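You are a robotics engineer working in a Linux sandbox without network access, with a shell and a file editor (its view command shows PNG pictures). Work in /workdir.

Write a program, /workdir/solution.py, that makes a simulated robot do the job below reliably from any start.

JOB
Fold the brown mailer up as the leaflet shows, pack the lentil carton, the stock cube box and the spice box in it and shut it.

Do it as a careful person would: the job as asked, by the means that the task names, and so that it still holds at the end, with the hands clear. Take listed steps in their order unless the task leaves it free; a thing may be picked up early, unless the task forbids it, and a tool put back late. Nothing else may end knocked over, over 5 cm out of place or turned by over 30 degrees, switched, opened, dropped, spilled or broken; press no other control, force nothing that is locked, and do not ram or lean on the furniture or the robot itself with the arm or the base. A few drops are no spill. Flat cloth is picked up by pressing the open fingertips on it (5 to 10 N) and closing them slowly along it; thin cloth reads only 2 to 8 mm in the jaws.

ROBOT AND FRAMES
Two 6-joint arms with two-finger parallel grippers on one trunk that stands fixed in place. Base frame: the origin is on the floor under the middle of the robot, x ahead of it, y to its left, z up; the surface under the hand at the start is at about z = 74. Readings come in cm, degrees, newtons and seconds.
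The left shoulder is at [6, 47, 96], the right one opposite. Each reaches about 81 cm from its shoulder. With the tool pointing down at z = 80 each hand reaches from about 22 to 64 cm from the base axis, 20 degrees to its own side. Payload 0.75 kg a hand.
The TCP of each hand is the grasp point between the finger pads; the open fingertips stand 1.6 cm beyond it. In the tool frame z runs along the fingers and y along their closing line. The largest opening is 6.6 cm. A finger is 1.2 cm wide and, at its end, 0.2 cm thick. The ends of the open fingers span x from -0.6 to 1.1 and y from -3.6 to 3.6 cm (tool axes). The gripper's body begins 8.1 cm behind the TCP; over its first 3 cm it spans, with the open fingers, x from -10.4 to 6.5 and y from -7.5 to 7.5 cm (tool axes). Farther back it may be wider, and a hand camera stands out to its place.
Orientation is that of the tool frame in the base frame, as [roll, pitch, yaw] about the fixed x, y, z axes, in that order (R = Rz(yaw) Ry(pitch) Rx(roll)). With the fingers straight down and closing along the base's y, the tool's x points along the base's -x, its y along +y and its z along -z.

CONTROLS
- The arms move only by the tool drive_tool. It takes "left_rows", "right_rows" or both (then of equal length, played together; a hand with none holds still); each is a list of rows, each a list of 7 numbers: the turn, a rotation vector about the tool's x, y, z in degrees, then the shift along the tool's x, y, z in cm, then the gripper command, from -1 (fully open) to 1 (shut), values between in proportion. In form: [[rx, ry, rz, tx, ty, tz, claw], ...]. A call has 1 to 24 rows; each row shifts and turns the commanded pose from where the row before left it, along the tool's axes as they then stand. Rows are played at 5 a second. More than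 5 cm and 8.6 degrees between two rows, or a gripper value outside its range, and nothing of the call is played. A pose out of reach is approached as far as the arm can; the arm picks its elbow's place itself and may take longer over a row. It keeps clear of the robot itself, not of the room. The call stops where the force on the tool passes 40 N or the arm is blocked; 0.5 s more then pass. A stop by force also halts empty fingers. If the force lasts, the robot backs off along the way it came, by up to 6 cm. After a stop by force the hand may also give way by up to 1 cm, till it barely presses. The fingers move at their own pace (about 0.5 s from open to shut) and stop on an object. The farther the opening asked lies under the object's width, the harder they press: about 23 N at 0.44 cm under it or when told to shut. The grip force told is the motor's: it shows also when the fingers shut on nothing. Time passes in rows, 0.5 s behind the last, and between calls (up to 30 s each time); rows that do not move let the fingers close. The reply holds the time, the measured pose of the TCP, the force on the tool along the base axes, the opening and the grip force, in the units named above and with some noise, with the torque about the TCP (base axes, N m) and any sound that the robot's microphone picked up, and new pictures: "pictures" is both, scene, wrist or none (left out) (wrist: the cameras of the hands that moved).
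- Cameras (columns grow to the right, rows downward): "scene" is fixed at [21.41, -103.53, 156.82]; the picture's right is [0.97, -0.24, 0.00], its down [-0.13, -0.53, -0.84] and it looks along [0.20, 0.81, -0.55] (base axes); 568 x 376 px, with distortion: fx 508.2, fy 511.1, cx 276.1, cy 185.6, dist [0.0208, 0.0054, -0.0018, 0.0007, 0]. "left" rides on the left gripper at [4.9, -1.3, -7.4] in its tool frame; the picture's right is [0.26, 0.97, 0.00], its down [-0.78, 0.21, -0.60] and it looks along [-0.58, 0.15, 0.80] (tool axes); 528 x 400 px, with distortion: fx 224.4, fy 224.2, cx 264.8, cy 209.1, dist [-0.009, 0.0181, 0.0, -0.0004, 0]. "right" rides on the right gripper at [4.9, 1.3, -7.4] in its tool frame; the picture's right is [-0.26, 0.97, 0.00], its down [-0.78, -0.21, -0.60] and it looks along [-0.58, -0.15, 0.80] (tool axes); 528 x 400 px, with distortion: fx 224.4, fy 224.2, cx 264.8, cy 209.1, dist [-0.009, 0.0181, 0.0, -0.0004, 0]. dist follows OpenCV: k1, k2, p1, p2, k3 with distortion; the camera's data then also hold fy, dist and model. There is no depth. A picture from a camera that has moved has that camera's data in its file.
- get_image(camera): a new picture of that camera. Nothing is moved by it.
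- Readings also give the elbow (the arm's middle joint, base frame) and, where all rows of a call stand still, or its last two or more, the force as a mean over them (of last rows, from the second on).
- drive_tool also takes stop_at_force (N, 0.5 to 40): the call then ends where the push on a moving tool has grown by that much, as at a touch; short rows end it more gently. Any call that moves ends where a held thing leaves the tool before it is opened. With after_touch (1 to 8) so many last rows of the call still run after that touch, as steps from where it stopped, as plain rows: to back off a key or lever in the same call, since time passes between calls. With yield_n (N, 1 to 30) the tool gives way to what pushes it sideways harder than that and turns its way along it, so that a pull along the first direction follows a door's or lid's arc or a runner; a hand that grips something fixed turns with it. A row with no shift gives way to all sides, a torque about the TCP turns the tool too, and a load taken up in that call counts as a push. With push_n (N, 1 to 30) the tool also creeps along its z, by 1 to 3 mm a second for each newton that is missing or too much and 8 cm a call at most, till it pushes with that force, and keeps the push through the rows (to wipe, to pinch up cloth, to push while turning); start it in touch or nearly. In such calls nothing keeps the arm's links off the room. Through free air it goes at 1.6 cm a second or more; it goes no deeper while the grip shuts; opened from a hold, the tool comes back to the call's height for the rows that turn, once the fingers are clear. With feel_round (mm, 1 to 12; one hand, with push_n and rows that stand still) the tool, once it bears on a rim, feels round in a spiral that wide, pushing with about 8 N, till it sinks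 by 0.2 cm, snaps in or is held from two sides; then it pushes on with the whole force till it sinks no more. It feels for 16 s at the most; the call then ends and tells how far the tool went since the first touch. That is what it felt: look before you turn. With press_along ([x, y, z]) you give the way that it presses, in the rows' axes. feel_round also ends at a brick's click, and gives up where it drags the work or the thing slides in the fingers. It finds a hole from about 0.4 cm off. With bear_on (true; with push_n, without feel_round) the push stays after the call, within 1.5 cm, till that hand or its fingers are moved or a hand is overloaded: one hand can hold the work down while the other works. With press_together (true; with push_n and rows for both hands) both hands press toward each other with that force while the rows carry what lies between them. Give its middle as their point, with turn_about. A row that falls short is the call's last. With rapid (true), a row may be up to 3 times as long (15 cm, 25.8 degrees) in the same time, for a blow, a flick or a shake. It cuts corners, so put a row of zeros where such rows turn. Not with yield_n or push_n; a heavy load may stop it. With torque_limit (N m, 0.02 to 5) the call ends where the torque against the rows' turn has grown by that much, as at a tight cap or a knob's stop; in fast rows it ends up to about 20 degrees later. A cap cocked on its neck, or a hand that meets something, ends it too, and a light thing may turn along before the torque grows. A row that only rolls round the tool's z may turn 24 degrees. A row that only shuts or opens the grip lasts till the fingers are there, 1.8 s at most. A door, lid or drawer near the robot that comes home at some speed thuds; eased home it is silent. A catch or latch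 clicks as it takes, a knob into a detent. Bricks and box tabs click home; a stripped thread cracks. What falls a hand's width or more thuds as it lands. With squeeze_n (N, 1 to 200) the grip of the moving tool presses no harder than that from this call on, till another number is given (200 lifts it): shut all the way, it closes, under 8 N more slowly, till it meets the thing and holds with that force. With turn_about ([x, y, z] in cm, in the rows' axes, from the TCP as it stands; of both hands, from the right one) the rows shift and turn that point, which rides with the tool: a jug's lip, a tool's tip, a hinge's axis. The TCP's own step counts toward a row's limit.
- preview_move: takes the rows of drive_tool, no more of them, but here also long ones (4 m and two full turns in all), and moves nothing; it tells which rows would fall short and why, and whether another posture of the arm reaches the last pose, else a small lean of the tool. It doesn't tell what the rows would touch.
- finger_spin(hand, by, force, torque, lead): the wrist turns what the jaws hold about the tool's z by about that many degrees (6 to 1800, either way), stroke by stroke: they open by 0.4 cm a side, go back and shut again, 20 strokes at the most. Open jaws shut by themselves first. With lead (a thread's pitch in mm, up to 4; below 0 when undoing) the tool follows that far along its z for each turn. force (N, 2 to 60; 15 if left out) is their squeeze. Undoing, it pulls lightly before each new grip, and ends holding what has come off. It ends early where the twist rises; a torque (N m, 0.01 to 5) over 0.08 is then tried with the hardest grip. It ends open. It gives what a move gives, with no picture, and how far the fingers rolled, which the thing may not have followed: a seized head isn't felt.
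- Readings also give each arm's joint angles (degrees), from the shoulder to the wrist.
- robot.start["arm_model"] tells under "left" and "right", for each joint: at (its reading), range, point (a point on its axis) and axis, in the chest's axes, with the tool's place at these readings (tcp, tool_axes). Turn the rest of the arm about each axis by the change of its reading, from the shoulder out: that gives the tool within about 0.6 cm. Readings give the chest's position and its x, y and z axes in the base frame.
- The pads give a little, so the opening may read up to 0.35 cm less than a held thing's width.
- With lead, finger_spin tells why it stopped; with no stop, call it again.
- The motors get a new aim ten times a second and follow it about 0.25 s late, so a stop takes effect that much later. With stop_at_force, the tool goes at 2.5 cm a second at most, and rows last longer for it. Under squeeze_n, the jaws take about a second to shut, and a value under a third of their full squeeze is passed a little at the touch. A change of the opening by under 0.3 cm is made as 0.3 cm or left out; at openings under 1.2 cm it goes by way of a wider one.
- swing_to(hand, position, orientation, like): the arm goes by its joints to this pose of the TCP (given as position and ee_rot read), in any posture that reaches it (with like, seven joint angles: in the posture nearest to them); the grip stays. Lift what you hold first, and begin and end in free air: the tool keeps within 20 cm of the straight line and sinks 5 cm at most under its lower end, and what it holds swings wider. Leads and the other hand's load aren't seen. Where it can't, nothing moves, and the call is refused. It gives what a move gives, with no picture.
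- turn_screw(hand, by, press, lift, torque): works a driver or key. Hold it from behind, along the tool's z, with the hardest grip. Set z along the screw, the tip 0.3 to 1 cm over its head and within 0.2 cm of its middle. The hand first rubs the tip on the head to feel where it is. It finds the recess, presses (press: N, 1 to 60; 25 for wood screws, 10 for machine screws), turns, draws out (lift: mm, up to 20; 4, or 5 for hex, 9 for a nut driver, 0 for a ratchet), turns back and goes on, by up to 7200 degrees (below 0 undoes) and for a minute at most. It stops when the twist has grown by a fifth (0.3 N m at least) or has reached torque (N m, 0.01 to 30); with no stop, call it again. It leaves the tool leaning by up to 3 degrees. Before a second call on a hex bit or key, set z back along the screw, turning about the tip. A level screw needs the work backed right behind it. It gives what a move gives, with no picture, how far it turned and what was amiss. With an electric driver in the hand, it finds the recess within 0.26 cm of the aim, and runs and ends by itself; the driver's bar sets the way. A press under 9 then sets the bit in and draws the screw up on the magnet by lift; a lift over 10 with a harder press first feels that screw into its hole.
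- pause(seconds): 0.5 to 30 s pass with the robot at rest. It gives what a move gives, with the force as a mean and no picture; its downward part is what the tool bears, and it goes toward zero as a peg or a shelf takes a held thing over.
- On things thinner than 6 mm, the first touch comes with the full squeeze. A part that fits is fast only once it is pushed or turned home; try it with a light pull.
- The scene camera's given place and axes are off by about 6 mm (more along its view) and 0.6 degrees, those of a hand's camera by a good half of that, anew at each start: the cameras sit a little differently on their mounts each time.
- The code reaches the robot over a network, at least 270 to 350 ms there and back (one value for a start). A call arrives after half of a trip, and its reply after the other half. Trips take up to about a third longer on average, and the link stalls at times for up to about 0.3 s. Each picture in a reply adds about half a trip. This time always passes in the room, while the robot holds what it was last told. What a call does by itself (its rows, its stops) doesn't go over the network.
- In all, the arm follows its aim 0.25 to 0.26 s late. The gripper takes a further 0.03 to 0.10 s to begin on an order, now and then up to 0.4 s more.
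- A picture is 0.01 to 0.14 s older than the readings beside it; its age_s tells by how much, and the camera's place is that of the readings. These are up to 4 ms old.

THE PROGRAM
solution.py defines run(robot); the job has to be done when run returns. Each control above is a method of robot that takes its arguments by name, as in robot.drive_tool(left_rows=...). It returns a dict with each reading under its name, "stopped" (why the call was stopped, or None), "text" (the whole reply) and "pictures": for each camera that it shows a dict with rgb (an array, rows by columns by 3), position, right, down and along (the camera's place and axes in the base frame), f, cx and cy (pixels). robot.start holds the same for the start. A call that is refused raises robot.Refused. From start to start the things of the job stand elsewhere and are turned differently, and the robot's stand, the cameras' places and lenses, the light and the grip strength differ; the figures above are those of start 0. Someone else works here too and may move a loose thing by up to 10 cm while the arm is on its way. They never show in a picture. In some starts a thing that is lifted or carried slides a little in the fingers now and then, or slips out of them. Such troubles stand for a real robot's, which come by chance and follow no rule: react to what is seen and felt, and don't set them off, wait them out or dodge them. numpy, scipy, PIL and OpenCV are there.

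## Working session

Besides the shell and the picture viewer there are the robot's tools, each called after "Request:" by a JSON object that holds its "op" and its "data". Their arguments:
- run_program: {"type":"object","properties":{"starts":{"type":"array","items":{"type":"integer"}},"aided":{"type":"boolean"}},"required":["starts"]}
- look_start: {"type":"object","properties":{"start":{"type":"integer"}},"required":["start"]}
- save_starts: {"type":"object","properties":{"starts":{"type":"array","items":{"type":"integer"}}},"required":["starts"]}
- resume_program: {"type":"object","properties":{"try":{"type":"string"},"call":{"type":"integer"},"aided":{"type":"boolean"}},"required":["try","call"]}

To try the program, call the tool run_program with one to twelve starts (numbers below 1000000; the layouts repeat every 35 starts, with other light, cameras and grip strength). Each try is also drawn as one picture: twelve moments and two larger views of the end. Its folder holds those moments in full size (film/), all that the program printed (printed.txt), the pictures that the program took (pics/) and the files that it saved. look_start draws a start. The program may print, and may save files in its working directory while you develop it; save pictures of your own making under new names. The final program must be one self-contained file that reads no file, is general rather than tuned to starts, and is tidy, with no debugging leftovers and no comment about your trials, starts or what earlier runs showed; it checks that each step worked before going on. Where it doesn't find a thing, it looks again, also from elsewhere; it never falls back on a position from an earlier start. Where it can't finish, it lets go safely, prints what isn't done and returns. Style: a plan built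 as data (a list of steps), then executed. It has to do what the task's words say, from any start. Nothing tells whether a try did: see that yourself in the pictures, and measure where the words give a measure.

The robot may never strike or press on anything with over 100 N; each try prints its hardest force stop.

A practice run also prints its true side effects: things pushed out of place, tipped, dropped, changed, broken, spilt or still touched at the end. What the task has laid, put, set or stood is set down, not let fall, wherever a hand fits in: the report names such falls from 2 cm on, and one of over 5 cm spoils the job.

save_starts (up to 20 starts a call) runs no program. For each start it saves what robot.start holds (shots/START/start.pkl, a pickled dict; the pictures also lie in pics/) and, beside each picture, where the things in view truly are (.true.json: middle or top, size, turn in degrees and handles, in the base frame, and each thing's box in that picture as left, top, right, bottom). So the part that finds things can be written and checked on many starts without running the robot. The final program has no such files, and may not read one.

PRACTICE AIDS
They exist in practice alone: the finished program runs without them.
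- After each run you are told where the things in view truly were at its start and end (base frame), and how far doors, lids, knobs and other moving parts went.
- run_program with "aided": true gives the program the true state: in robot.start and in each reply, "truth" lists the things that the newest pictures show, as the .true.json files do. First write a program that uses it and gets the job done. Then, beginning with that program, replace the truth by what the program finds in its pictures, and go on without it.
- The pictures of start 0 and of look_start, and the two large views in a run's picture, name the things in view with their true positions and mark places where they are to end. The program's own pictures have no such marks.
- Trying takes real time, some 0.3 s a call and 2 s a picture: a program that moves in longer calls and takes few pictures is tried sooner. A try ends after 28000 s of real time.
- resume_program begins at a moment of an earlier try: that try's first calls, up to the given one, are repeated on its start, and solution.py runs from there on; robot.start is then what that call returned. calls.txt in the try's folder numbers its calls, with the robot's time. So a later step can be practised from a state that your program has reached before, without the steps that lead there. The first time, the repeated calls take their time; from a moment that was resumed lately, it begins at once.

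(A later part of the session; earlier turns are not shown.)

```bash
cd /workdir && cat src/i_goods.py src/g_track.py
```

```text
# ---------------------------------------------------------------- finding the goods

class Good(NamedTuple):
    """A small box: its size and colour, the hand that takes it, where it waits and its y in the mailer."""
    name: str
    length: float
    width: float
    hues: tuple
    saturation: float
    hand: str
    aside: tuple
    slot: float


THICK = 1.8
LENTILS = Good("lentil carton", 9.0, 5.0, (14, 26), 0.22, "left", (50.5, 36.5, 8), 3.4)
STOCK = Good("stock cube box", 6.5, 4.5, (80, 150), 0.13, "left", (56, 28, 8), -3.65)
SPICE = Good("spice box", 5.5, 4.5, (-15, 13), 0.22, "right", (58.5, -22.5, 0), -0.25)
GOODS = (LENTILS, STOCK, SPICE)


def good_evidence(cell, picture, good):
    """1 where the picture has this good's colour, a little under 0 where it shows something else.

    In glare orange pales to the hue of card, so clear of the mailer that hue counts as well.
    """
    low, high = good.hues
    tinted = (picture.hue > low) & (picture.saturation > good.saturation) & (picture.free > 0)
    mailer = cv2.dilate(mailer_mask(picture, mailer_rims(cell.box, cell.angles)), np.ones((15, 15), np.uint8))
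    pale = tinted & (picture.hue < high + 8) & (picture.rgb[..., 0] > 225) & (mailer == 0)
    evidence = np.where(tinted & (picture.hue < high) | pale, 1, -0.25 * picture.free)
    return cv2.GaussianBlur(evidence.astype(np.float32), (0, 0), 1)


def fit_good(cell, picture, good, guess):
    """The good's place close to this one, and the share of its outline that has its colour."""
    evidence = good_evidence(cell, picture, good)
    corners = [(x * good.length / 2, y * good.width / 2, z) for x in (-1, 1) for y in (-1, 1) for z in (0, THICK)]

    def outline(x):
        return cv2.convexHull(np.round(16 * picture.project(guess.shifted(*x).out(corners))).astype(np.int32))

    def score(x):
        mask = cv2.fillConvexPoly(np.zeros(evidence.shape, np.uint8), outline(x), 1, shift=4)
        return cv2.mean(evidence, mask)[0] * cv2.countNonZero(mask) / area

    area = max(1, cv2.contourArea(outline((0, 0, 0))) / 256)
    starts = [climb(score, (0, 0, yaw), (1, 1, 10), (1,)) for yaw in (0, -45, 45, 90)]
    x, share = climb(score, max(starts, key=lambda start: start[1])[0], (1, 1, 8), (0.5, 0.25, 0.12, 0.06))
    place = guess.shifted(*x)
    return place.shifted(0, 0, -180 * np.round(place.yaw / 180)), share


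def search_good(cell, picture, good):
    """The best match for the good anywhere on the free part of the table."""
    grid, pixels, shown = top_view(picture, TABLE + THICK / 2, 0.5)
    evidence = picture.sample(good_evidence(cell, picture, good), pixels) * shown
    match = cv2.blur(evidence, (9, 9)) - 0.7 * cv2.blur(evidence, (29, 29))
    x, y = grid[..., 0], grid[..., 1]
    match[(x < 20) | (x > 68) | (y > 45) | (y < np.where(x < 48, -27, -40))] = -1
    return fit_good(cell, picture, good, on_table(*grid[np.unravel_index(match.argmax(), match.shape)][:2], 0))


SEARCH_POSES = [((38, -26, 22), (0, 0, 0)), ((28, -33, 22), (0, -15, 0)), ((28, -16, 22), (30, -5, 0))]


def find_good(cell, good):
    """Looks for the good with the scene camera, and then with its hand's camera from several places."""
    hand = cell.hands[good.hand]
    for pose in (None, *SEARCH_POSES):
        if pose:
            hand.swing(hand.at(*pose, frame=on_table(0, 0, 0)))
        place, share = search_good(cell, cell.picture(hand.name if pose else "scene"), good)
        if share > (0.35 if pose else 0.5):
            cell.goods[good] = place
            return place
    raise Failed(f"the {good.name} is not to be seen")


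# ---------------------------------------------------------------- moving the goods

GRIP = 14
PACKING = (0, 15, 180)
OVER_WALLS = 9.0


def hover(hand, axes, place, back, x=0.0, opening=None):
    """The goal for taking a good that lies there, drawn back along the fingers."""
    return hand.at(vec(x, 0, 0.65) - back * posture(*axes)[:, 2], axes, opening, frame=place)


def take_good(cell, good, axes, low=0.0):
    """Comes down on the good, watching that it stays where it is, and grips it across its width."""
    hand, place = cell.hands[good.hand], cell.goods[good]
    hand.swing(hover(hand, axes, place, 12))
    for back in (7, 2.5):
        hand.go(hover(hand, axes, place, back, opening=WIDEST), settle=0.2)
        seen, share = fit_good(cell, cell.picture(hand.name), good, place)
        if share < 0.3 or np.linalg.norm(seen.p - place.p) > (3 if back > 3 else 1.5):
            raise Failed(f"the {good.name} is no longer where it was")
        place = cell.goods[good] = seen
    opening = min(WIDEST, good.width + 1.3)
    hand.go(hover(hand, axes, place, 2, opening=opening), settle=0.15)
    hand.go(hover(hand, axes, place.nudged([0, 0, low, 0, 0, 0]), 0)._replace(pace=0.7), settle=0.15)
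    hand.go(hand.here(opening=0), squeeze_n=GRIP)
    if abs(hand.arm.width - good.width + 0.1) > 0.45:
        raise Failed(f"the {good.name} is not between the fingers")


def put_good(cell, good, axes, place, low=0.0, opening=1.2):
    """Lowers the good till it rests there, lets go and lifts the fingers clear of it."""
    hand = cell.hands[good.hand]

    def over(height, **more):
        return hand.at((0, 0, 0.65 + low + height), axes, frame=place, **more)
    hand.go(over(2.3, pace=1.5), settle=0.12, carrying=True)
    hand.go(over(0.5, pace=0.6), over(-0.1, pace=0.3), carrying=True)
    hand.go(hand.here(opening=min(WIDEST, good.width + opening)), squeeze_n=200)
    cell.goods[good] = place
    hand.go(over(2.5, pace=1), over(OVER_WALLS))


def set_aside(cell, good):
    """Moves the good out of the room that the folding takes."""
    hand, aside = cell.hands[good.hand], on_table(*good.aside)
    place = find_good(cell, good)
    if near(place, aside, 2.0, 15):
        return

    def margin(choice):
        skew, lean = choice
        poses = [hover(hand, (heading, lean, 0), spot, back) for heading, spot in ((skew, place), (0, aside))
                 for back in (0, 7)]
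        return min(20 - 0.1 * abs(lean - 14) - 0.7 * abs(skew), *(hand.arm.margin(pose.tip) for pose in poses))
    skew, lean = max(((skew, lean) for skew in (0, 15, -15) for lean in (0, 8, 15, 22, 30, 38, 44)), key=margin)
    if margin((skew, lean)) < 1:
        raise Failed(f"the {good.name} is out of reach")
    take_good(cell, good, (skew, lean, 0))
    hand.go(hand.here(2.8 * Z, pace=1), hand.at((0, 0, 3.4), (0, lean, 0), frame=aside), carrying=True)
    put_good(cell, good, (0, lean, 0), aside)


def is_aside(cell, good):
    make_ready(cell.hands[good.hand])
    return near(find_good(cell, good), on_table(*good.aside), 2.5, 20)


# ---------------------------------------------------------------- packing

GAP = (2.6, -3.1)


def slot(cell, y):
    return cell.box @ Frame((0.4, y, CARD))


def corners_in_box(cell, good):
    corners = [(x * good.length / 2, y * good.width / 2, 0) for x in (-1, 1) for y in (-1, 1)]
    return cell.box.into(cell.goods[good].out(corners))


def look_inside(cell, hand, goods):
    """Where these goods lie in the mailer's frame, as the hand's camera sees them from above."""
    hand.go(hand.at((-1.5, 0, 11), PACKING, WIDEST))
    picture, places = cell.picture(hand.name), []
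    box, _, share = fine_fit([picture], rough_fit([picture], cell.box, cell.angles, {})[0], cell.angles, {}, {})
    if share > 0.3:
        cell.box = box
    for good in goods:
        place, share = fit_good(cell, picture, good, cell.goods[good])
        if share < 0.25:
            raise Failed(f"the {good.name} is not in its place in the mailer")
        cell.goods[good] = place
        places.append(cell.box.inverse() @ place)
    return places


def way_in(hand):
    """The way in over the mailer's side, clear of the lid."""
    return [hand.at((-1, y, OVER_WALLS + 0.6), PACKING) for y in (-24, -10)]


def enter(hand):
    hand.swing(hand.at((-5, -24, 15), PACKING))
    hand.go(*way_in(hand))


def leave(hand):
    hand.go(*reversed(way_in(hand)), hand.at((-5, -24, 15), PACKING))


def pack(cell, good):
    """Lays the good on the mailer's floor; the last one goes into the gap between the others."""
    hand, place, low, opening = cell.hands[good.hand], slot(cell, good.slot), 0.0, 0.9
    if good is SPICE:
        middle = (corners_in_box(cell, LENTILS)[:, 1].min() + corners_in_box(cell, STOCK)[:, 1].max()) / 2
        place, low, opening = slot(cell, middle), 0.4, 0.45
    find_good(cell, good)
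    take_good(cell, good, PACKING, low)
    hand.go(hand.here(2.8 * Z, pace=1), *way_in(hand), hand.at((-0.6, 0, OVER_WALLS), PACKING, frame=place),
            carrying=True)
    put_good(cell, good, PACKING, place, low + 0.3 * (good is SPICE), opening)
    look_inside(cell, hand, [good])
    leave(hand)


def is_packed(cell, good):
    """Whether the good lies on the floor, clear of where the flap comes down."""
    return (abs(corners_in_box(cell, good)[:, :2] - (0.4, 0)) < (5.6, 9.2)).all()


def make_gap(cell):
    """Pushes the two goods in the mailer toward its sides with the shut fingers."""
    hand = cell.hands["right"]
    enter(hand)
    left, right = look_inside(cell, hand, (LENTILS, STOCK))
    middle = (corners_in_box(cell, LENTILS)[:, 1].min() + corners_in_box(cell, STOCK)[:, 1].max()) / 2
    hand.go(hand.at((0.7, middle, 7), PACKING, 0), hand.at((0.7, middle, 3), PACKING), settle=0.15)
    hand.go(hand.at((0.7, middle, 0.8), PACKING, pace=0.7))
    for good, place, side, edge in zip(GOODS, (left, right), (1, -1), GAP):
        def beside(y, **more):
            return hand.at((place.p[0] + 0.35, y, 0.8), (6.5 * side, *PACKING[1:]), **more)
        hand.go(beside(middle, pace=0.7), beside(edge - 0.77 * side, pace=0.25))
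        cell.goods[good] = slot(cell, edge + side * good.width / 2)
    hand.go(hand.at((0.7, SPICE.slot, 0.8), PACKING, pace=0.7), hand.at((0.7, SPICE.slot, OVER_WALLS), PACKING))
    look_inside(cell, hand, (LENTILS, STOCK))
    leave(hand)


def has_gap(cell):
    return corners_in_box(cell, LENTILS)[:, 1].min() - corners_in_box(cell, STOCK)[:, 1].max() > SPICE.width + 0.6


def in_way_of_wings(cell):
    return [good for good in (LENTILS, STOCK) if abs(corners_in_box(cell, good)[:, 1]).max() > 7.95]


def close_up(cell):
    """Draws a good that lies where a wing comes down toward the middle, with a fingertip on its top."""
    for good in in_way_of_wings(cell):
        hand = cell.hands["left" if good is LENTILS else "right"]
        x, y, _ = cell.box.into(cell.goods[good].p)
        start, end = 1.2 - abs(y), 1.2 - 7.25 + good.width / 2

        def on_top(y, z, **more):
            return hand.at((x, y, z), PACKING, 0, **more)
        hand.other.go(*press_rim(hand.other, 22))
        enter(hand)
        hand.go(on_top(start, OVER_WALLS), on_top(start, 2.9), settle=0.15)
        hand.go(on_top(start, 2.3, pace=0.3), on_top(start, 2.3, push=-Z))
        hand.go(on_top(end, 2.3, pace=0.2, push=2 * Y - Z))
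        hand.go(on_top(end, 2.3), on_top(end, 3, pace=0.4), on_top(end, OVER_WALLS))
        hand.other.go(*leave_rim(hand.other))
        look_inside(cell, hand, GOODS)
        leave(hand)


# ---------------------------------------------------------------- following the mailer as it is folded

RIMS = {name: np.concatenate([np.linspace([*a, CARD / 2], [*b, CARD / 2], 1 + int(np.hypot(*np.subtract(b, a)) / 3),
                                          endpoint=False) for a, b in zip(panel[3], np.roll(panel[3], -1, axis=0))])
        for name, panel in PANELS.items()}
RIM_ENDS = np.cumsum([len(rim) for rim in RIMS.values()])[:-1]


def mailer_rims(box, angles):
    frames = panel_frames(angles)
    return box.out(np.concatenate([frames[name].out(rim) for name, rim in RIMS.items()]))


def mailer_mask(picture, rims, shrink=1):
    """The pixels that the mailer covers, in the picture shrunk by that factor."""
    mask = np.zeros(picture.grey[::shrink, ::shrink].shape, np.uint8)
    for rim in np.split(np.round(16 / shrink * picture.project(rims)).astype(np.int32), RIM_ENDS):
        cv2.fillPoly(mask, [rim], 1, shift=4)
    return mask


def rough_fit(pictures, box, angles, doubts):
    """Climbs to the place and angles that cover most brown; very doubtful angles are tried over their whole range."""
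    names = list(doubts)
    spread = np.r_[2.0, 2.0, 6.0, [doubts[name] for name in names]]
    start = np.r_[0.0, 0.0, 0.0, [angles.get(name, 0.0) for name in names]]

    browns = [picture.brown[::2, ::2] * (2 * np.linalg.norm(picture.frame.p - box.p) / picture.focal[0]) ** 2
              for picture in pictures]

    def score(x):
        rims = mailer_rims(box.shifted(*x[:3]), {**angles, **dict(zip(names, x[3:]))})
        fit = sum(brown[mailer_mask(picture, rims, 2) > 0].sum() for picture, brown in zip(pictures, browns))
        return fit - 1.5 * np.minimum(((x - start) / spread) ** 2, 3).sum()

    best, x = score(start), start
    for scale in (2, 1, 1, 0.5, 0.25):
        for _ in range(5):
            before = best
            for index, step in enumerate(scale * np.r_[1.5, 1.5, 4, np.full(len(names), 6)]):
                values = [x[index] - step, x[index] + step]
                if spread[index] >= 25 and scale >= 1:
                    values = np.arange(-10, 111, 8)
                elif index >= 3 and scale > 1:
                    values = []
                for value in values:
                    trial = np.r_[x[:index], value, x[index + 1:]]
                    result = score(trial)
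                    if result > best:
                        best, x = result, trial
            if best < before + 2:
                break
    return box.shifted(*x[:3]), {**angles, **dict(zip(names, x[3:]))}


def fine_fit(pictures, box, angles, expected, doubts):
    """Fits the place and the angles to the edges against the background; also tells what share of them fits."""
    names = list(doubts)
    count = 3 + len(names)
    wobble = [[0.12] * 3 + [0.35] * 3 if picture.hand else [0.05] * 3 + [0.04] * 3 for picture in pictures]
    spread = np.concatenate([[1.0, 1.0, 3.0], [doubts[name] for name in names], *wobble])
    prior = np.zeros(len(spread))
    prior[3:count] = [expected.get(name, 0.0) for name in names]
    x = np.zeros(len(spread))
    x[3:count] = [angles.get(name, 0.0) for name in names]
    cameras = [picture.frame for picture in pictures]

    def unpack(x):
        return box.shifted(*x[:3]), {**angles, **dict(zip(names, x[3:count]))}, [
            camera.nudged(six) for camera, six in zip(cameras, x[count:].reshape(-1, 6))]

    def gaps(x):
        place, folds, frames = unpack(x)
        panels, result = panel_frames(folds), []
        for picture, frame, (owners, flat, seen, normal, _) in zip(pictures, frames, edges):
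            points = flat.copy()
            for name in set(owners):
                points[owners == name] = panels[name].out(flat[owners == name])
            result.append(((picture.project(place.out(points), frame) - seen) * normal).sum(axis=1))
        return np.concatenate(result)

    for reach in (4.0, 2.5, 2.0):
        place, folds, frames = unpack(x)
        edges, scale = [], []
        for picture, frame in zip(pictures, frames):
            size = 3 if picture.hand else 1
            edges.append(measure_skyline(picture, place, folds, reach * size, frame))
            scale += [0.3 * reach * size] * len(edges[-1][0])
        scale = np.array(scale)
        for _ in range(2):
            weight = 1 / (scale * (1 + (gaps(x) / scale) ** 2))
            x, information = least_squares(lambda x: np.r_[gaps(x) * weight, (x - prior) / spread], x, 1)
    place, folds, _ = unpack(x)
    return place, folds, (abs(gaps(x)) < scale).sum() / max(80, sum(edge[4] for edge in edges))


READY = [((-7, -21, 15), (75, 10, 0)), ((-3, -25, 11), (95, 30, 0)), ((-8, -13, 21), (30, 0, 0))]


def make_ready(hand, number=0):
    """Takes a hand that is in free air to where its camera sees the mailer."""
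    centre = on_table(np.clip(hand.cell.box.p[0], 32, 42), np.clip(hand.cell.box.p[1], -4, 8), 0)
    goal = hand.at(*READY[number], WIDEST, frame=centre)
    hand.swing(goal)
    if hand.arm.opening < WIDEST:
        hand.go(goal)


def look(cell, expected=None, hands=HANDS):
    """Finds the mailer's place and folds anew; the folds in `expected` have just been worked on."""
    angles = {**cell.angles, **(expected or {})}
    doubts = {name: 30 if name in (expected or {}) else 4 for name in angles if name not in cell.locked}
    for number in range(len(READY)):
        for hand in hands:
            make_ready(cell.hands[hand], number)
        pictures = [cell.picture(camera) for camera in ("scene", *hands)]
        for x, y in ((0, 0), (7, 0), (-7, 0), (0, 7), (0, -7)):
            box, folds = rough_fit(pictures, cell.box.shifted(x, y, 0), angles, doubts)
            box, folds, share = fine_fit(pictures, box, folds, angles, doubts)
            if share > 0.5:
                cell.box, cell.angles = box, folds
                return pictures
    raise Failed("the mailer cannot be made out")
```

```bash
cd /workdir && cat src/c_cam.py src/f_find.py src/dev.py
```

```text
# ---------------------------------------------------------------- pictures

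class Picture:
    """A picture with its lens.  Its frame (x right, y down, z along) is the best estimate so far."""

    def __init__(self, data, frame, hand=None, joints=None):
        self.rgb = np.asarray(data["rgb"], np.float32)
        self.focal = vec(data["f"], data.get("fy", data["f"]))
        self.centre = vec(data["cx"], data["cy"])
        self.dist = np.array(data.get("dist", np.zeros(5)), float)
        self.frame, self.hand, self.joints = frame, hand, joints
        self.size = vec(self.rgb.shape[1], self.rgb.shape[0])
        self.grey = self.rgb.mean(axis=2)
        self.warmth = (self.rgb[..., 0] - self.rgb[..., 2]) / (self.grey + 15)
        self.green = (self.rgb[..., 1] - (self.rgb[..., 0] + self.rgb[..., 2]) / 2) / (self.grey + 15)
        hsv = cv2.cvtColor(cv2.GaussianBlur(self.rgb, (0, 0), 0.6), cv2.COLOR_RGB2HSV)
        self.hue, self.saturation = (hsv[..., 0] + 60) % 360 - 60, hsv[..., 1]
        red, green, blue = np.moveaxis(self.rgb, 2, 0)
        black = (red < 85) & (red - blue < 12 + 0.3 * self.grey) & (green - red < 8 + 0.1 * self.grey)
        robot = cv2.morphologyEx(black.astype(np.uint8), cv2.MORPH_OPEN, np.ones((6, 6), np.uint8))
        self.free = 1.0 - cv2.dilate(robot, np.ones((7, 7), np.uint8))
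        self.cool, self.warm = self.table_and_card_warmth()
        brown = np.clip(2 * (self.warmth - self.cool) / (self.warm - self.cool) - 1, -1, 1)
        self.brown = (brown * self.free * ((brown < 0) | (abs(self.hue - 36) < 12))).astype(np.float32)

    def table_and_card_warmth(self):
        """The two colours that fill the work area, under this camera's colour cast."""
        pixels = np.stack(np.meshgrid(np.arange(4, self.size[0], 5), np.arange(4, self.size[1], 5)), axis=-1)
        spots = self.on_level(pixels, TABLE)
        warmth = self.sample(self.warmth, pixels)
        use = ((abs(spots[..., 0] - 41) < 23) & (abs(spots[..., 1]) < 34) & (self.sample(self.grey, pixels) > 105)
               & (abs(self.sample(self.green, pixels)) < 0.07) & (abs(warmth - 0.12) < 0.35))
        warmth, cool, warm = warmth[use], -0.04, 0.26
        for _ in range(4):
            low = warmth < cool + 0.14
            cool = np.median(warmth[low]) if low.sum() > 25 else cool
            warm = np.percentile(warmth[~low], 35) if (~low).sum() > 25 else cool + 0.3
        return cool, float(np.clip(warm, cool + 0.2, cool + 0.36))

    def on_level(self, pixels, z):
        rays = self.rays(pixels) @ self.frame.R.T
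        return self.frame.p + rays * ((z - self.frame.p[2]) / np.minimum(rays[..., 2:], -1e-3))

    def project(self, points, frame=None):
        q = (frame or self.frame).into(points)
        xy = q[..., :2] / np.maximum(q[..., 2:], 0.5)
        xy = xy / np.maximum(1, np.linalg.norm(xy, axis=-1, keepdims=True) / 2.0)
        x, y = xy[..., 0], xy[..., 1]
        k1, k2, p1, p2, k3 = self.dist
        r2 = x * x + y * y
        radial = 1 + r2 * (k1 + r2 * (k2 + r2 * k3))
        bent = np.stack([x * radial + 2 * p1 * x * y + p2 * (r2 + 2 * x * x),
                         y * radial + 2 * p2 * x * y + p1 * (r2 + 2 * y * y)], axis=-1)
        return bent * self.focal + self.centre

    def rays(self, pixels):
        """Unit directions through these pixels, in the camera's axes."""
        pixels = np.asarray(pixels, float)
        plain = ((pixels - self.centre) / self.focal).reshape(-1, 1, 2)
        xy = cv2.undistortPoints(plain, np.eye(3), self.dist).reshape(pixels.shape)
        return unit(np.concatenate([xy, np.ones_like(xy[..., :1])], axis=-1))

    def inside(self, pixels, margin=3):
        return ((pixels > margin) & (pixels < self.size - 1 - margin)).all(axis=-1)

    @staticmethod
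    def sample(image, pixels):
        return map_coordinates(image, [pixels[..., 1], pixels[..., 0]], order=1, mode="nearest")

    def normals(self, points, tangents, outward, frame=None):
        """Pixels of edge points, and the unit normals of the edge there that point outward."""
        pixels = self.project(points, frame)
        along = self.project(points + 0.01 * tangents, frame) - pixels + 1e-9
        normal = unit(along[:, ::-1] * (1, -1))
        side = ((self.project(points + 0.01 * outward, frame) - pixels) * normal).sum(axis=1)
        return pixels, normal * np.where(side < 0, -1, 1)[:, None]


def given_frame(data):
    return Frame(data["position"], nearest_rotation(np.array([data["right"], data["down"], data["along"]]).T))


def find_steps(profiles, offsets, width, allowed=None):
    """Where each profile falls most steeply (to a fraction of a sample), and by how much."""
    total = np.cumsum(np.pad(profiles, ((0, 0), (width + 1, width)), mode="edge"), axis=1)
    n = profiles.shape[1]
    fall = (total[:, width:width + n] - total[:, :n] - total[:, 2 * width + 1:] + total[:, width + 1:width + 1 + n]) / width
    score = fall * (1 - 0.35 * (offsets / offsets[-1]) ** 2)
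    best = np.clip((score if allowed is None else np.where(allowed, score, -1e3)).argmax(axis=1), 1, n - 2)
    rows = np.arange(len(best))
    a, b, c = (fall[rows, best + k] for k in (-1, 0, 1))
    fraction = np.clip((a - c) / (2 * np.minimum(a - 2 * b + c, -1e-9)), -1, 1)
    peak = (b >= a) & (b >= c) & (True if allowed is None else allowed[rows, best])
    return offsets[best] + fraction * (offsets[1] - offsets[0]), np.where(peak, b, 0.0)


def finger_edges(opening):
    """Points on the outline of both fingers as a hand camera sees it, in the tool's frame."""
    points, tangents, outward = [], [], []
    for s in (-1, 1):
        near, far, back, pad, middle = (vec(x, s * (opening / 2 + y), z) for x, y, z in (
            (0.892, 0.034, 1.737), (-0.094, -0.005, 1.643), (1.708, 1.663, -2.2), (-1.56, 0.383, -2.6),
            (0.3, 0.5, -0.5)))
        for a, b, shares in ((near, far, np.linspace(0.2, 0.8, 6)), (near, back, np.linspace(0.05, 0.95, 12)),
                             (far, pad, np.linspace(0.05, 0.95, 12))):
            for share in shares:
                points.append(a + share * (b - a))
                tangents.append(unit(b - a))
                outward.append(unit(points[-1] - middle))
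    return np.array(points), np.array(tangents), np.array(outward)


def fit_mount(picture, mount, opening):
    """Where the camera truly sits on the hand, from the dark fingers in its picture."""
    points, tangents, outward = finger_edges(opening)
    spread = vec(0.3, 0.3, 0.35, 0.22, 0.22, 0.22)
    change = np.zeros(6)
    for reach in (32, 24, 14, 8, 4, 3):
        pixels, normal = picture.normals(points, tangents, outward, mount.nudged(change))
        offsets = np.arange(-reach, reach + 0.1, 0.5)
        grey = picture.sample(picture.grey, pixels[:, None] + offsets[:, None] * normal[:, None])
        dark = np.roll(grey, 5, axis=1) < 80
        shift, fall = find_steps(-grey, offsets, 3, dark if reach > 4 else None)
        seen = pixels + shift[:, None] * normal
        weight = (fall > 25) / 0.4

        def gaps(x):
            return ((picture.project(points, mount.nudged(x)) - seen) * normal).sum(axis=1)
        for _ in range(3):
            robust = weight / np.sqrt(1 + (gaps(change) / (0.2 * reach)) ** 2)
            change, _ = least_squares(lambda x: np.r_[gaps(x) * robust, x / spread], change, 1)
    return mount.nudged(change), np.mean((weight > 0) & (abs(gaps(change)) < 1))


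def skyline(picture, box, angles, camera):
    """The edge points of the mailer that this picture should show against the background."""
    frames = panel_frames(angles)
    eye = box.into(camera.p)
    names, flat, points, tangents, outward = [], [], [], [], []
    for name, frame in frames.items():
        edge, normal = EDGES[name]
        names += [name] * len(edge)
        tangent = np.cross(normal, [0, 0, 1])
        sight = unit(edge - frame.into(eye))
        across = unit(np.cross(sight, tangent))
        across *= np.where((across * normal).sum(axis=1) < 0, -1, 1)[:, None]
        facing = (sight * normal).sum(axis=1) < 0
        lift = np.sign(across[:, 2]) * np.where(facing, 0.25, 1.0) * CARD / 2
        flat.append(edge + lift[:, None] * vec(0, 0, 1))
        points.append(frame.out(flat[-1]))
        tangents.append(tangent @ frame.R.T)
        outward.append(across @ frame.R.T)
    flat, points, tangents, outward = map(np.concatenate, (flat, points, tangents, outward))
    distance = np.linalg.norm(points - eye, axis=1)
    keep = picture.inside(picture.project(box.out(points), camera))
    for gap in (0.25, 0.6):
        keep &= np.isinf(first_hit(frames, eye, unit(points + gap * outward - eye))[0])
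    keep &= abs(first_hit(frames, eye, unit(points - 0.3 * outward - eye))[0] - distance) < 3
    return np.array(names)[keep], flat[keep], points[keep], tangents[keep], outward[keep]


def measure_skyline(picture, box, angles, reach, camera):
    """Looks along the edge normals for the step from brown card to the cooler background.

    Returns the panel, flat place, pixel and normal of each edge point found, and how many were in clear view.
    """
    names, flat, points, tangents, outward = skyline(picture, box, angles, camera)
    if not len(names):
        return names, flat, np.zeros((0, 2)), np.zeros((0, 2)), 0
    pixels, normal = picture.normals(box.out(points), tangents @ box.R.T, outward @ box.R.T, camera)
    offsets = np.arange(-reach - 1, reach + 1.1, 0.5)
    line = pixels[:, None] + offsets[:, None] * normal[:, None]
    warmth = picture.sample(picture.warmth, line)
    clear = (picture.sample(picture.free, line) > 0.99) & picture.inside(line)
    shift, fall = find_steps(np.clip(warmth, picture.cool, picture.warm), offsets, 4, clear)
    good = fall > 0.4 * (picture.warm - picture.cool)
    in_view = int(clear[:, len(offsets) // 2].sum())
    return names[good], flat[good], (pixels + shift[:, None] * normal)[good], normal[good], in_view


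# ---------------------------------------------------------------- finding the blank, and calibrating on it

def top_view(picture, z, step):
    """The pixels of a grid on a level plane, with which of them the picture shows."""
    x, y = np.meshgrid(np.arange(5, 80, step), np.arange(-50, 50, step), indexing="ij")
    grid = np.stack([x, y, np.full_like(x, z)], axis=-1)
    pixels = picture.project(grid)
    return grid, pixels, picture.inside(pixels) & (picture.sample(picture.free, pixels) > 0.99)


def find_blank(pictures):
    """The place of the flat blank that best matches the brown in these pictures, and how well it does."""
    step, evidence = 0.5, 0
    for picture in pictures:
        grid, pixels, shown = top_view(picture, TABLE + CARD, step)
        brown = (picture.sample(picture.warmth, pixels) - picture.cool) / (picture.warm - picture.cool)
        brown[(abs(picture.sample(picture.green, pixels)) > 0.09) | (brown > 2.2)] = 0
        evidence = evidence + shown * np.clip(2 * brown - 1, -1, 1)
    evidence = np.pad(np.clip(evidence, -1, 1), 64).astype(np.float32)
    x, y = np.meshgrid(*[np.arange(-64, 65) * step] * 2, indexing="ij")
    best = (-1, None)
    for yaw in np.arange(-60, 61, 2.0):
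        flat = np.stack([x, y, 0 * x], axis=-1) @ rot_z(yaw)
        card = np.any([in_panel(name, flat) for name in PANELS], axis=0).astype(np.uint8)
        rim = cv2.dilate(card, np.ones((9, 9), np.uint8)) - card
        match = cv2.matchTemplate(evidence, card.astype(np.float32) - rim, cv2.TM_CCORR) / (card.sum() + rim.sum())
        index = np.unravel_index(match.argmax(), match.shape)
        if match[index] > best[0]:
            best = (match[index], on_table(*grid[index][:2], yaw))
    return best[1], best[0]


def fit_camera(picture, box, angles, spread, reaches):
    """Moves the picture's frame till the mailer's edges fit; returns the fit's information and its size."""
    start, change = picture.frame, np.zeros(6)
    for reach in reaches:
        _, flat, seen, normal, _ = measure_skyline(picture, box, angles, reach, picture.frame)
        points = box.out(flat)

        def gaps(x):
            return ((picture.project(points, start.nudged(x)) - seen) * normal).sum(axis=1)
        for _ in range(3):
            weight = 1 / (1 + (gaps(change) / (0.25 * reach)) ** 2)
            change, information = least_squares(lambda x: np.r_[gaps(x) * weight, x / spread], change, 1)
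        picture.frame = start.nudged(change)
    return information, int((abs(gaps(change)) < 0.7).sum())


def add_view(cell, picture, rough):
    """Keeps a picture of the flat blank for the calibration, if enough of its outline fits."""
    spread = vec(0.8, 0.8, 0.8, 2.5, 2.5, 2.5) if rough else vec(0.4, 0.4, 0.4, 1, 1, 1)
    information, count = fit_camera(picture, cell.box, {}, spread, (24, 16, 10, 6, 3, 3) if rough else (10, 6, 3, 3))
    if count >= 50:
        floor = np.diag(vec(0.05, 0.05, 0.05, 0.15, 0.15, 0.15) ** 2) * (1 if picture.hand else 0.05)
        weight = np.linalg.cholesky(np.linalg.inv(np.linalg.inv(information) + floor)).T
        cell.views.append((picture.hand, picture.joints, cell.box.inverse() @ picture.frame, weight))
    return count >= 50


def calibrate(cell):
    """Fits both arms' errors, the scene camera and the blank's place to all views of the flat blank."""
    scene = given_frame(cell.robot.start["pictures"]["scene"])
    spread = np.r_[np.tile([1.0, 1.0, 1.2, 2.5, 2.0, 2.5, 0.3, 0.3, 0.3, 0.06, 0.06, 0.12], 2),
                   [0.5, 0.5, 0.8, 0.4, 0.4, 0.4], [20, 20, 40]]
    start = cell.box

    def unpack(x):
        return {"left": x[:12], "right": x[12:24]}, scene.nudged(x[24:30]), start.nudged([*x[30:32], 0, 0, 0, x[32]])

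    def misfits(x):
        errors, scene_frame, box = unpack(x)
        result = []
        for hand, joints, seen, weight in cell.views:
            arm = cell.arms.get(hand)
            camera = arm.true_tool(joints, errors[hand]) @ arm.mount if hand else scene_frame
            gap = (box @ seen).inverse() @ camera
            result.append(weight @ np.r_[gap.p, rotvec(gap.R)])
        return np.array(result)

    x, trust = np.zeros(33), np.ones((len(cell.views), 1))
    for _ in range(4):
        x, _ = least_squares(lambda x: np.r_[(misfits(x) * trust).ravel(), x / spread], x, 1)
        sizes = np.linalg.norm(misfits(x), axis=1, keepdims=True)
        trust = 1 / np.sqrt(1 + (sizes / 6) ** 2)
    errors, cell.scene, cell.box = unpack(x)
    for hand, arm in cell.arms.items():
        arm.errors = errors[hand]
    return sizes.ravel()


LOOKOUTS = [((-2, -17, 19), (50, -5, 0)), ((0, -15, 9), (90, 0, 0)), ((-1, -12, 9), (90, 35, 70)),
            ((-4, -8, 9), (10, 20, 0)), ((2, -10, 9), (70, 35, -60))]


def survey(cell):
    """Finds the blank and learns each arm's errors from several views of it."""
    cell.views = []
    for hand, arm in cell.arms.items():
        arm.mount, share = fit_mount(cell.picture(hand), arm.mount, arm.width)
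        if share < 0.5:
            raise Failed(f"the {hand} camera does not show its fingers")
    pictures = [cell.picture(camera) for camera in ("scene", *HANDS)]
    cell.box, _ = find_blank(pictures)
    for picture in pictures:
        add_view(cell, picture, True)
    calibrate(cell)
    for hand, arm in cell.arms.items():
        cell.swing(hand, arm.tip)
    for number, (p, angles) in enumerate(LOOKOUTS):
        centre = on_table(min(cell.box.p[0], 34), cell.box.p[1] / 2, 0)
        both(cell, lambda hand: [hand.at(p, angles, WIDEST, 4, frame=centre)])
        for hand in HANDS:
            add_view(cell, cell.picture(hand), number < 2)
        calibrate(cell)
    both(cell, lambda hand: [hand.here((0, -6, 6))])


def is_surveyed(cell):
    """Whether the blank still lies where it did while the arms were calibrated on it."""
    before = cell.box
    look(cell)
    return near(before, cell.box, 0.5, 1.5)


# ================= dev harness
import pickle, traceback, base64, zlib, io
np.set_printoptions(linewidth=200, suppress=True, precision=1)
LOG = []; LINES = []; STATE = None; FIRST = 0; LAST = 99; HOOK = None
LONG = {'front wall':'front','back wall':'back','lid':'lid','tuck flap':'flap'}; SHORT = {'front':'F','back':'B','lid':'lid','flap':'flap'}
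for _h in HANDS:
    for _a,_b,_c in (('front ear','fe','front ear'),('back ear','be','back ear'),('outer wall','o','outer'),('wall top','t','top'),('inner wall','i','inner'),('lid wing','w','wing')):
        SHORT[_h+' '+_c]=_h[0].upper()+_b; LONG[_h+' '+_a]=_h+' '+_c
def note(*a): LINES.append(' '.join(map(str,a)))
class Counted:
    def __init__(s,robot,n): s.r,s.n,s.start,s.Refused,s.T,s.tag=robot,n,robot.start,robot.Refused,{},''
    def __getattr__(s,k):
        f=getattr(s.r,k)
        def g(**a):
            try: r=f(**a)
            except s.Refused as e: s.n+=1; note('    refused',k,str(e)[:150]); raise
            s.n+=1; i=r['text'].find('heard:')
            if i>=0: note('    #',s.n,r['text'][i:i+60].split('\n')[0])
            if r.get('stopped'): note('    #',s.n,'STOP',r['stopped'][:62],[f.name+':'+str(f.lineno) for f in traceback.extract_stack()[-7:-1] if f.name not in('go','move','play','both','counted')][-1:])
            s.T.update(truth_of(r))
            return r
        return g
def truth_of(reply): return {t['name']:t for t in reply.get('truth',[])}
def true_box(T):
    m=T.get('brown mailer')
    if not m: return None
    ys=[m['yaw']+90]
    for k,off in (('front wall',-90),('back wall',90),('left outer wall',0),('right outer wall',180)):
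        t=T.get('brown mailer '+k)
        if t and 'axis' in t: ys.append((np.degrees(np.arctan2(t['axis'][1],t['axis'][0]))+off-ys[0]+180)%360-180+ys[0])
    return on_table(*m['centre'][:2],np.mean(ys))
def true_angles(T): return {v:T['brown mailer '+k]['now'] for k,v in LONG.items() if 'brown mailer '+k in T}
_picture=Cell.picture
def picture(cell,camera,reply=None):
    r=reply or cell.take(cell.robot.get_image(camera=camera)); pic=_picture(cell,camera,r); d=dict(r['pictures'][camera])
    d['rgb']=cv2.imencode('.png',np.asarray(d['rgb'],np.uint8))[1]
    LOG.append(dict(n=cell.robot.n,tag=cell.robot.tag,by=traceback.extract_stack()[-2].name,cam=camera,data=d,frame=(pic.frame.p,pic.frame.R),box=cell.box and (cell.box.p,cell.box.R),truth=truth_of(r),angles=dict(cell.angles),
        gauge=(cell.gauge.p,cell.gauge.R) if hasattr(cell,'gauge') else None,tips={h:(a.tip.p,a.tip.R,a.width) for h,a in cell.arms.items()}))
    return pic
Cell.picture=picture
_look,_fine,_fit_good,_calibrate=look,fine_fit,fit_good,calibrate
SHARES=[]
def fine_fit(*a):
    r=_fine(*a); SHARES.append(round(float(r[2]),2)); return r
def calibrate(cell):
    cell.sizes=_calibrate(cell)
def look(cell,expected=None,**k):
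    cell.robot.T={}; SHARES.clear(); n=len(LOG)
    try: return _look(cell,expected,**k)
    finally:
        for l in LOG[n:]: l['expected']=expected or {}; l['result']=(cell.box.p,cell.box.R,dict(cell.angles))
        T=cell.robot.T; b=true_box(T); A=true_angles(T); s=f'  look {cell.box.p[:2]} {cell.box.yaw:.1f} q{SHARES}'
        if b is not None:
            if not hasattr(cell,'gauge') or cell.robot.tag.startswith('0'): cell.gauge=cell.box@b.inverse(); s+=f' gauge {cell.gauge.out(b.p)[:2]-b.p[:2]} {cell.gauge.yaw:.1f} {cell.sizes.round().astype(int)}'
            e=(cell.gauge@b).inverse()@cell.box; s+=f' err {e.p[:2]} {e.yaw:.1f}'+(f" TILT {T['brown mailer']['tilt']}" if T['brown mailer']['tilt'] else '')
        for n in SHORT:
            est=cell.angles.get(n,0)
            if n in (expected or {}) or abs(A.get(n,est)-est)>5: s+=f" {SHORT[n]}={est:.0f}"+(f"/{A[n]:.0f}" if n in A else '')
        note(s)
def fit_good(cell,picture,good,guess):
    p,share=_fit_good(cell,picture,good,guess); t=LOG[-1]['truth'].get(good.name); s=f'  {good.name[:5]} {(picture.hand or "scene")[0]} {p.p[:2]} {p.yaw:.0f} s{share:.2f}'
    if p.p[2]>TABLE+0.1: q=cell.box.inverse()@p; s+=f' in {q.p[:2]} {q.yaw:.0f}'
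    if t and hasattr(cell,'gauge'): e=(cell.gauge@on_table(*t['centre'][:2],t['yaw']+90)).inverse()@p; s+=f" err {e.p[:2]} {(e.yaw+90)%180-90:.0f}"+(f" TILT {t['tilt']} z{t['centre'][2]}" if t['tilt'] else '')
    note(s); return p,share
def show(cell,tag,cams=('scene',)):
    cell.robot.T={}; old,cell.robot.tag=cell.robot.tag,tag
    for c in cams: cell.picture(c)
    T=cell.robot.T; b=true_box(T); cell.robot.tag=old
    note(f'   [{tag}]',*((f'{(cell.box.inverse()@cell.gauge@b).p[:2]} {(cell.box.inverse()@cell.gauge@b).yaw:.1f} t{T["brown mailer"]["tilt"]}',) if b is not None else ()),*[f'{SHORT[n]}={a:.0f}' for n,a in true_angles(T).items() if abs(a-cell.angles.get(n,0))>3],
      '|',*[f"{h[0]} {cell.box.into(a.tip.p)} e{cell.box.R.T@(a.tip.p-cell.planned_tip(h).p)} w{a.width} F{a.force.round(0)}" for h,a in cell.arms.items() if a.tip.p[2]<86 or h in cams])
def checkpoint(cell,name):
    d={k:v for k,v in cell.__dict__.items() if k not in('robot','reply','hands','goods')}; d['goods']={g.name:p for g,p in cell.goods.items()}
    class P(pickle.Pickler):
        def persistent_id(s,o):
            if isinstance(o,(Frame,Arm)): return (type(o).__name__,o.__dict__)
    with open(f'state_{name}.pkl','wb') as f: P(f).dump((cell.robot.n,name,d))
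def restore(robot,blob):
    global FIRST
    class U(pickle.Unpickler):
        def persistent_load(s,p):
            o=object.__new__(globals()[p[0]]); o.__dict__.update(p[1]); return o
    n,FIRST,d=U(io.BytesIO(zlib.decompress(base64.b64decode(blob)))).load()
    cell=object.__new__(Cell); cell.locked={}; cell.__dict__.update(d); cell.robot=Counted(robot,n); cell.reply=robot.start; cell.take(robot.start)
    cell.hands={h:Hand(cell,h) for h in HANDS}; cell.goods={g:d['goods'][g.name] for g in GOODS if g.name in d['goods']}
    return cell
_look_inside=look_inside
def look_inside(cell,hand,goods):
    cell.robot.T={}; SHARES.clear()
    try: return _look_inside(cell,hand,goods)
    finally:
        b=true_box(cell.robot.T); LOG[-1]['result']=(cell.box.p,cell.box.R,dict(cell.angles))
        if b is not None: e=(cell.gauge@b).inverse()@cell.box; note(f'  inside q{SHARES} err {e.p[:2]} {e.yaw:.1f}',*[f'{g.name[:2]} {corners_in_box(cell,g)[:,1].min():.1f}..{corners_in_box(cell,g)[:,1].max():.1f}' for g in goods])
_back_off=back_off
def back_off(cell):
    import sys; note('  FAILED:',str(sys.exc_info()[1])[:100]); show(cell,'fail',('scene',*HANDS)); _back_off(cell)
_move=Cell.move; TRACE=set()
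def move(cell,**k):
    _move(cell,**k); f=[f for f in traceback.extract_stack() if f.name in TRACE]
    if f: show(cell,f'{f[-1].name[:4]}{f[-1].lineno}',('scene',*[h for h in HANDS if h in k and 'cams' in TRACE]))
Cell.move=move
def run(robot):
    cell=restore(robot,STATE) if STATE else Cell(Counted(robot,0)); result='done'
    try:
        if HOOK: HOOK(cell)
        for number,step in enumerate(PLAN):
            if not FIRST<=number<=LAST: continue
            checkpoint(cell,number); cell.robot.tag=f'{number}'; note(f'{number} {step.words} #{cell.robot.n}')
            def counted(cell,*a,f=step.action): note('  try'); return f(cell,*a)
            trouble=carry_out(cell,step._replace(action=counted))
            if trouble: result=f'FAILED at {number} {step.words}: {trouble}'; break
        else: checkpoint(cell,LAST+1); note(f'end #{cell.robot.n}')
    except Exception: result='CRASH '+traceback.format_exc()[-900:]
    print(result); note(result)
    pickle.dump(LOG,open('log.pkl','wb')); open('dev.txt','w').write('\n'.join(LINES)+'\n')
```

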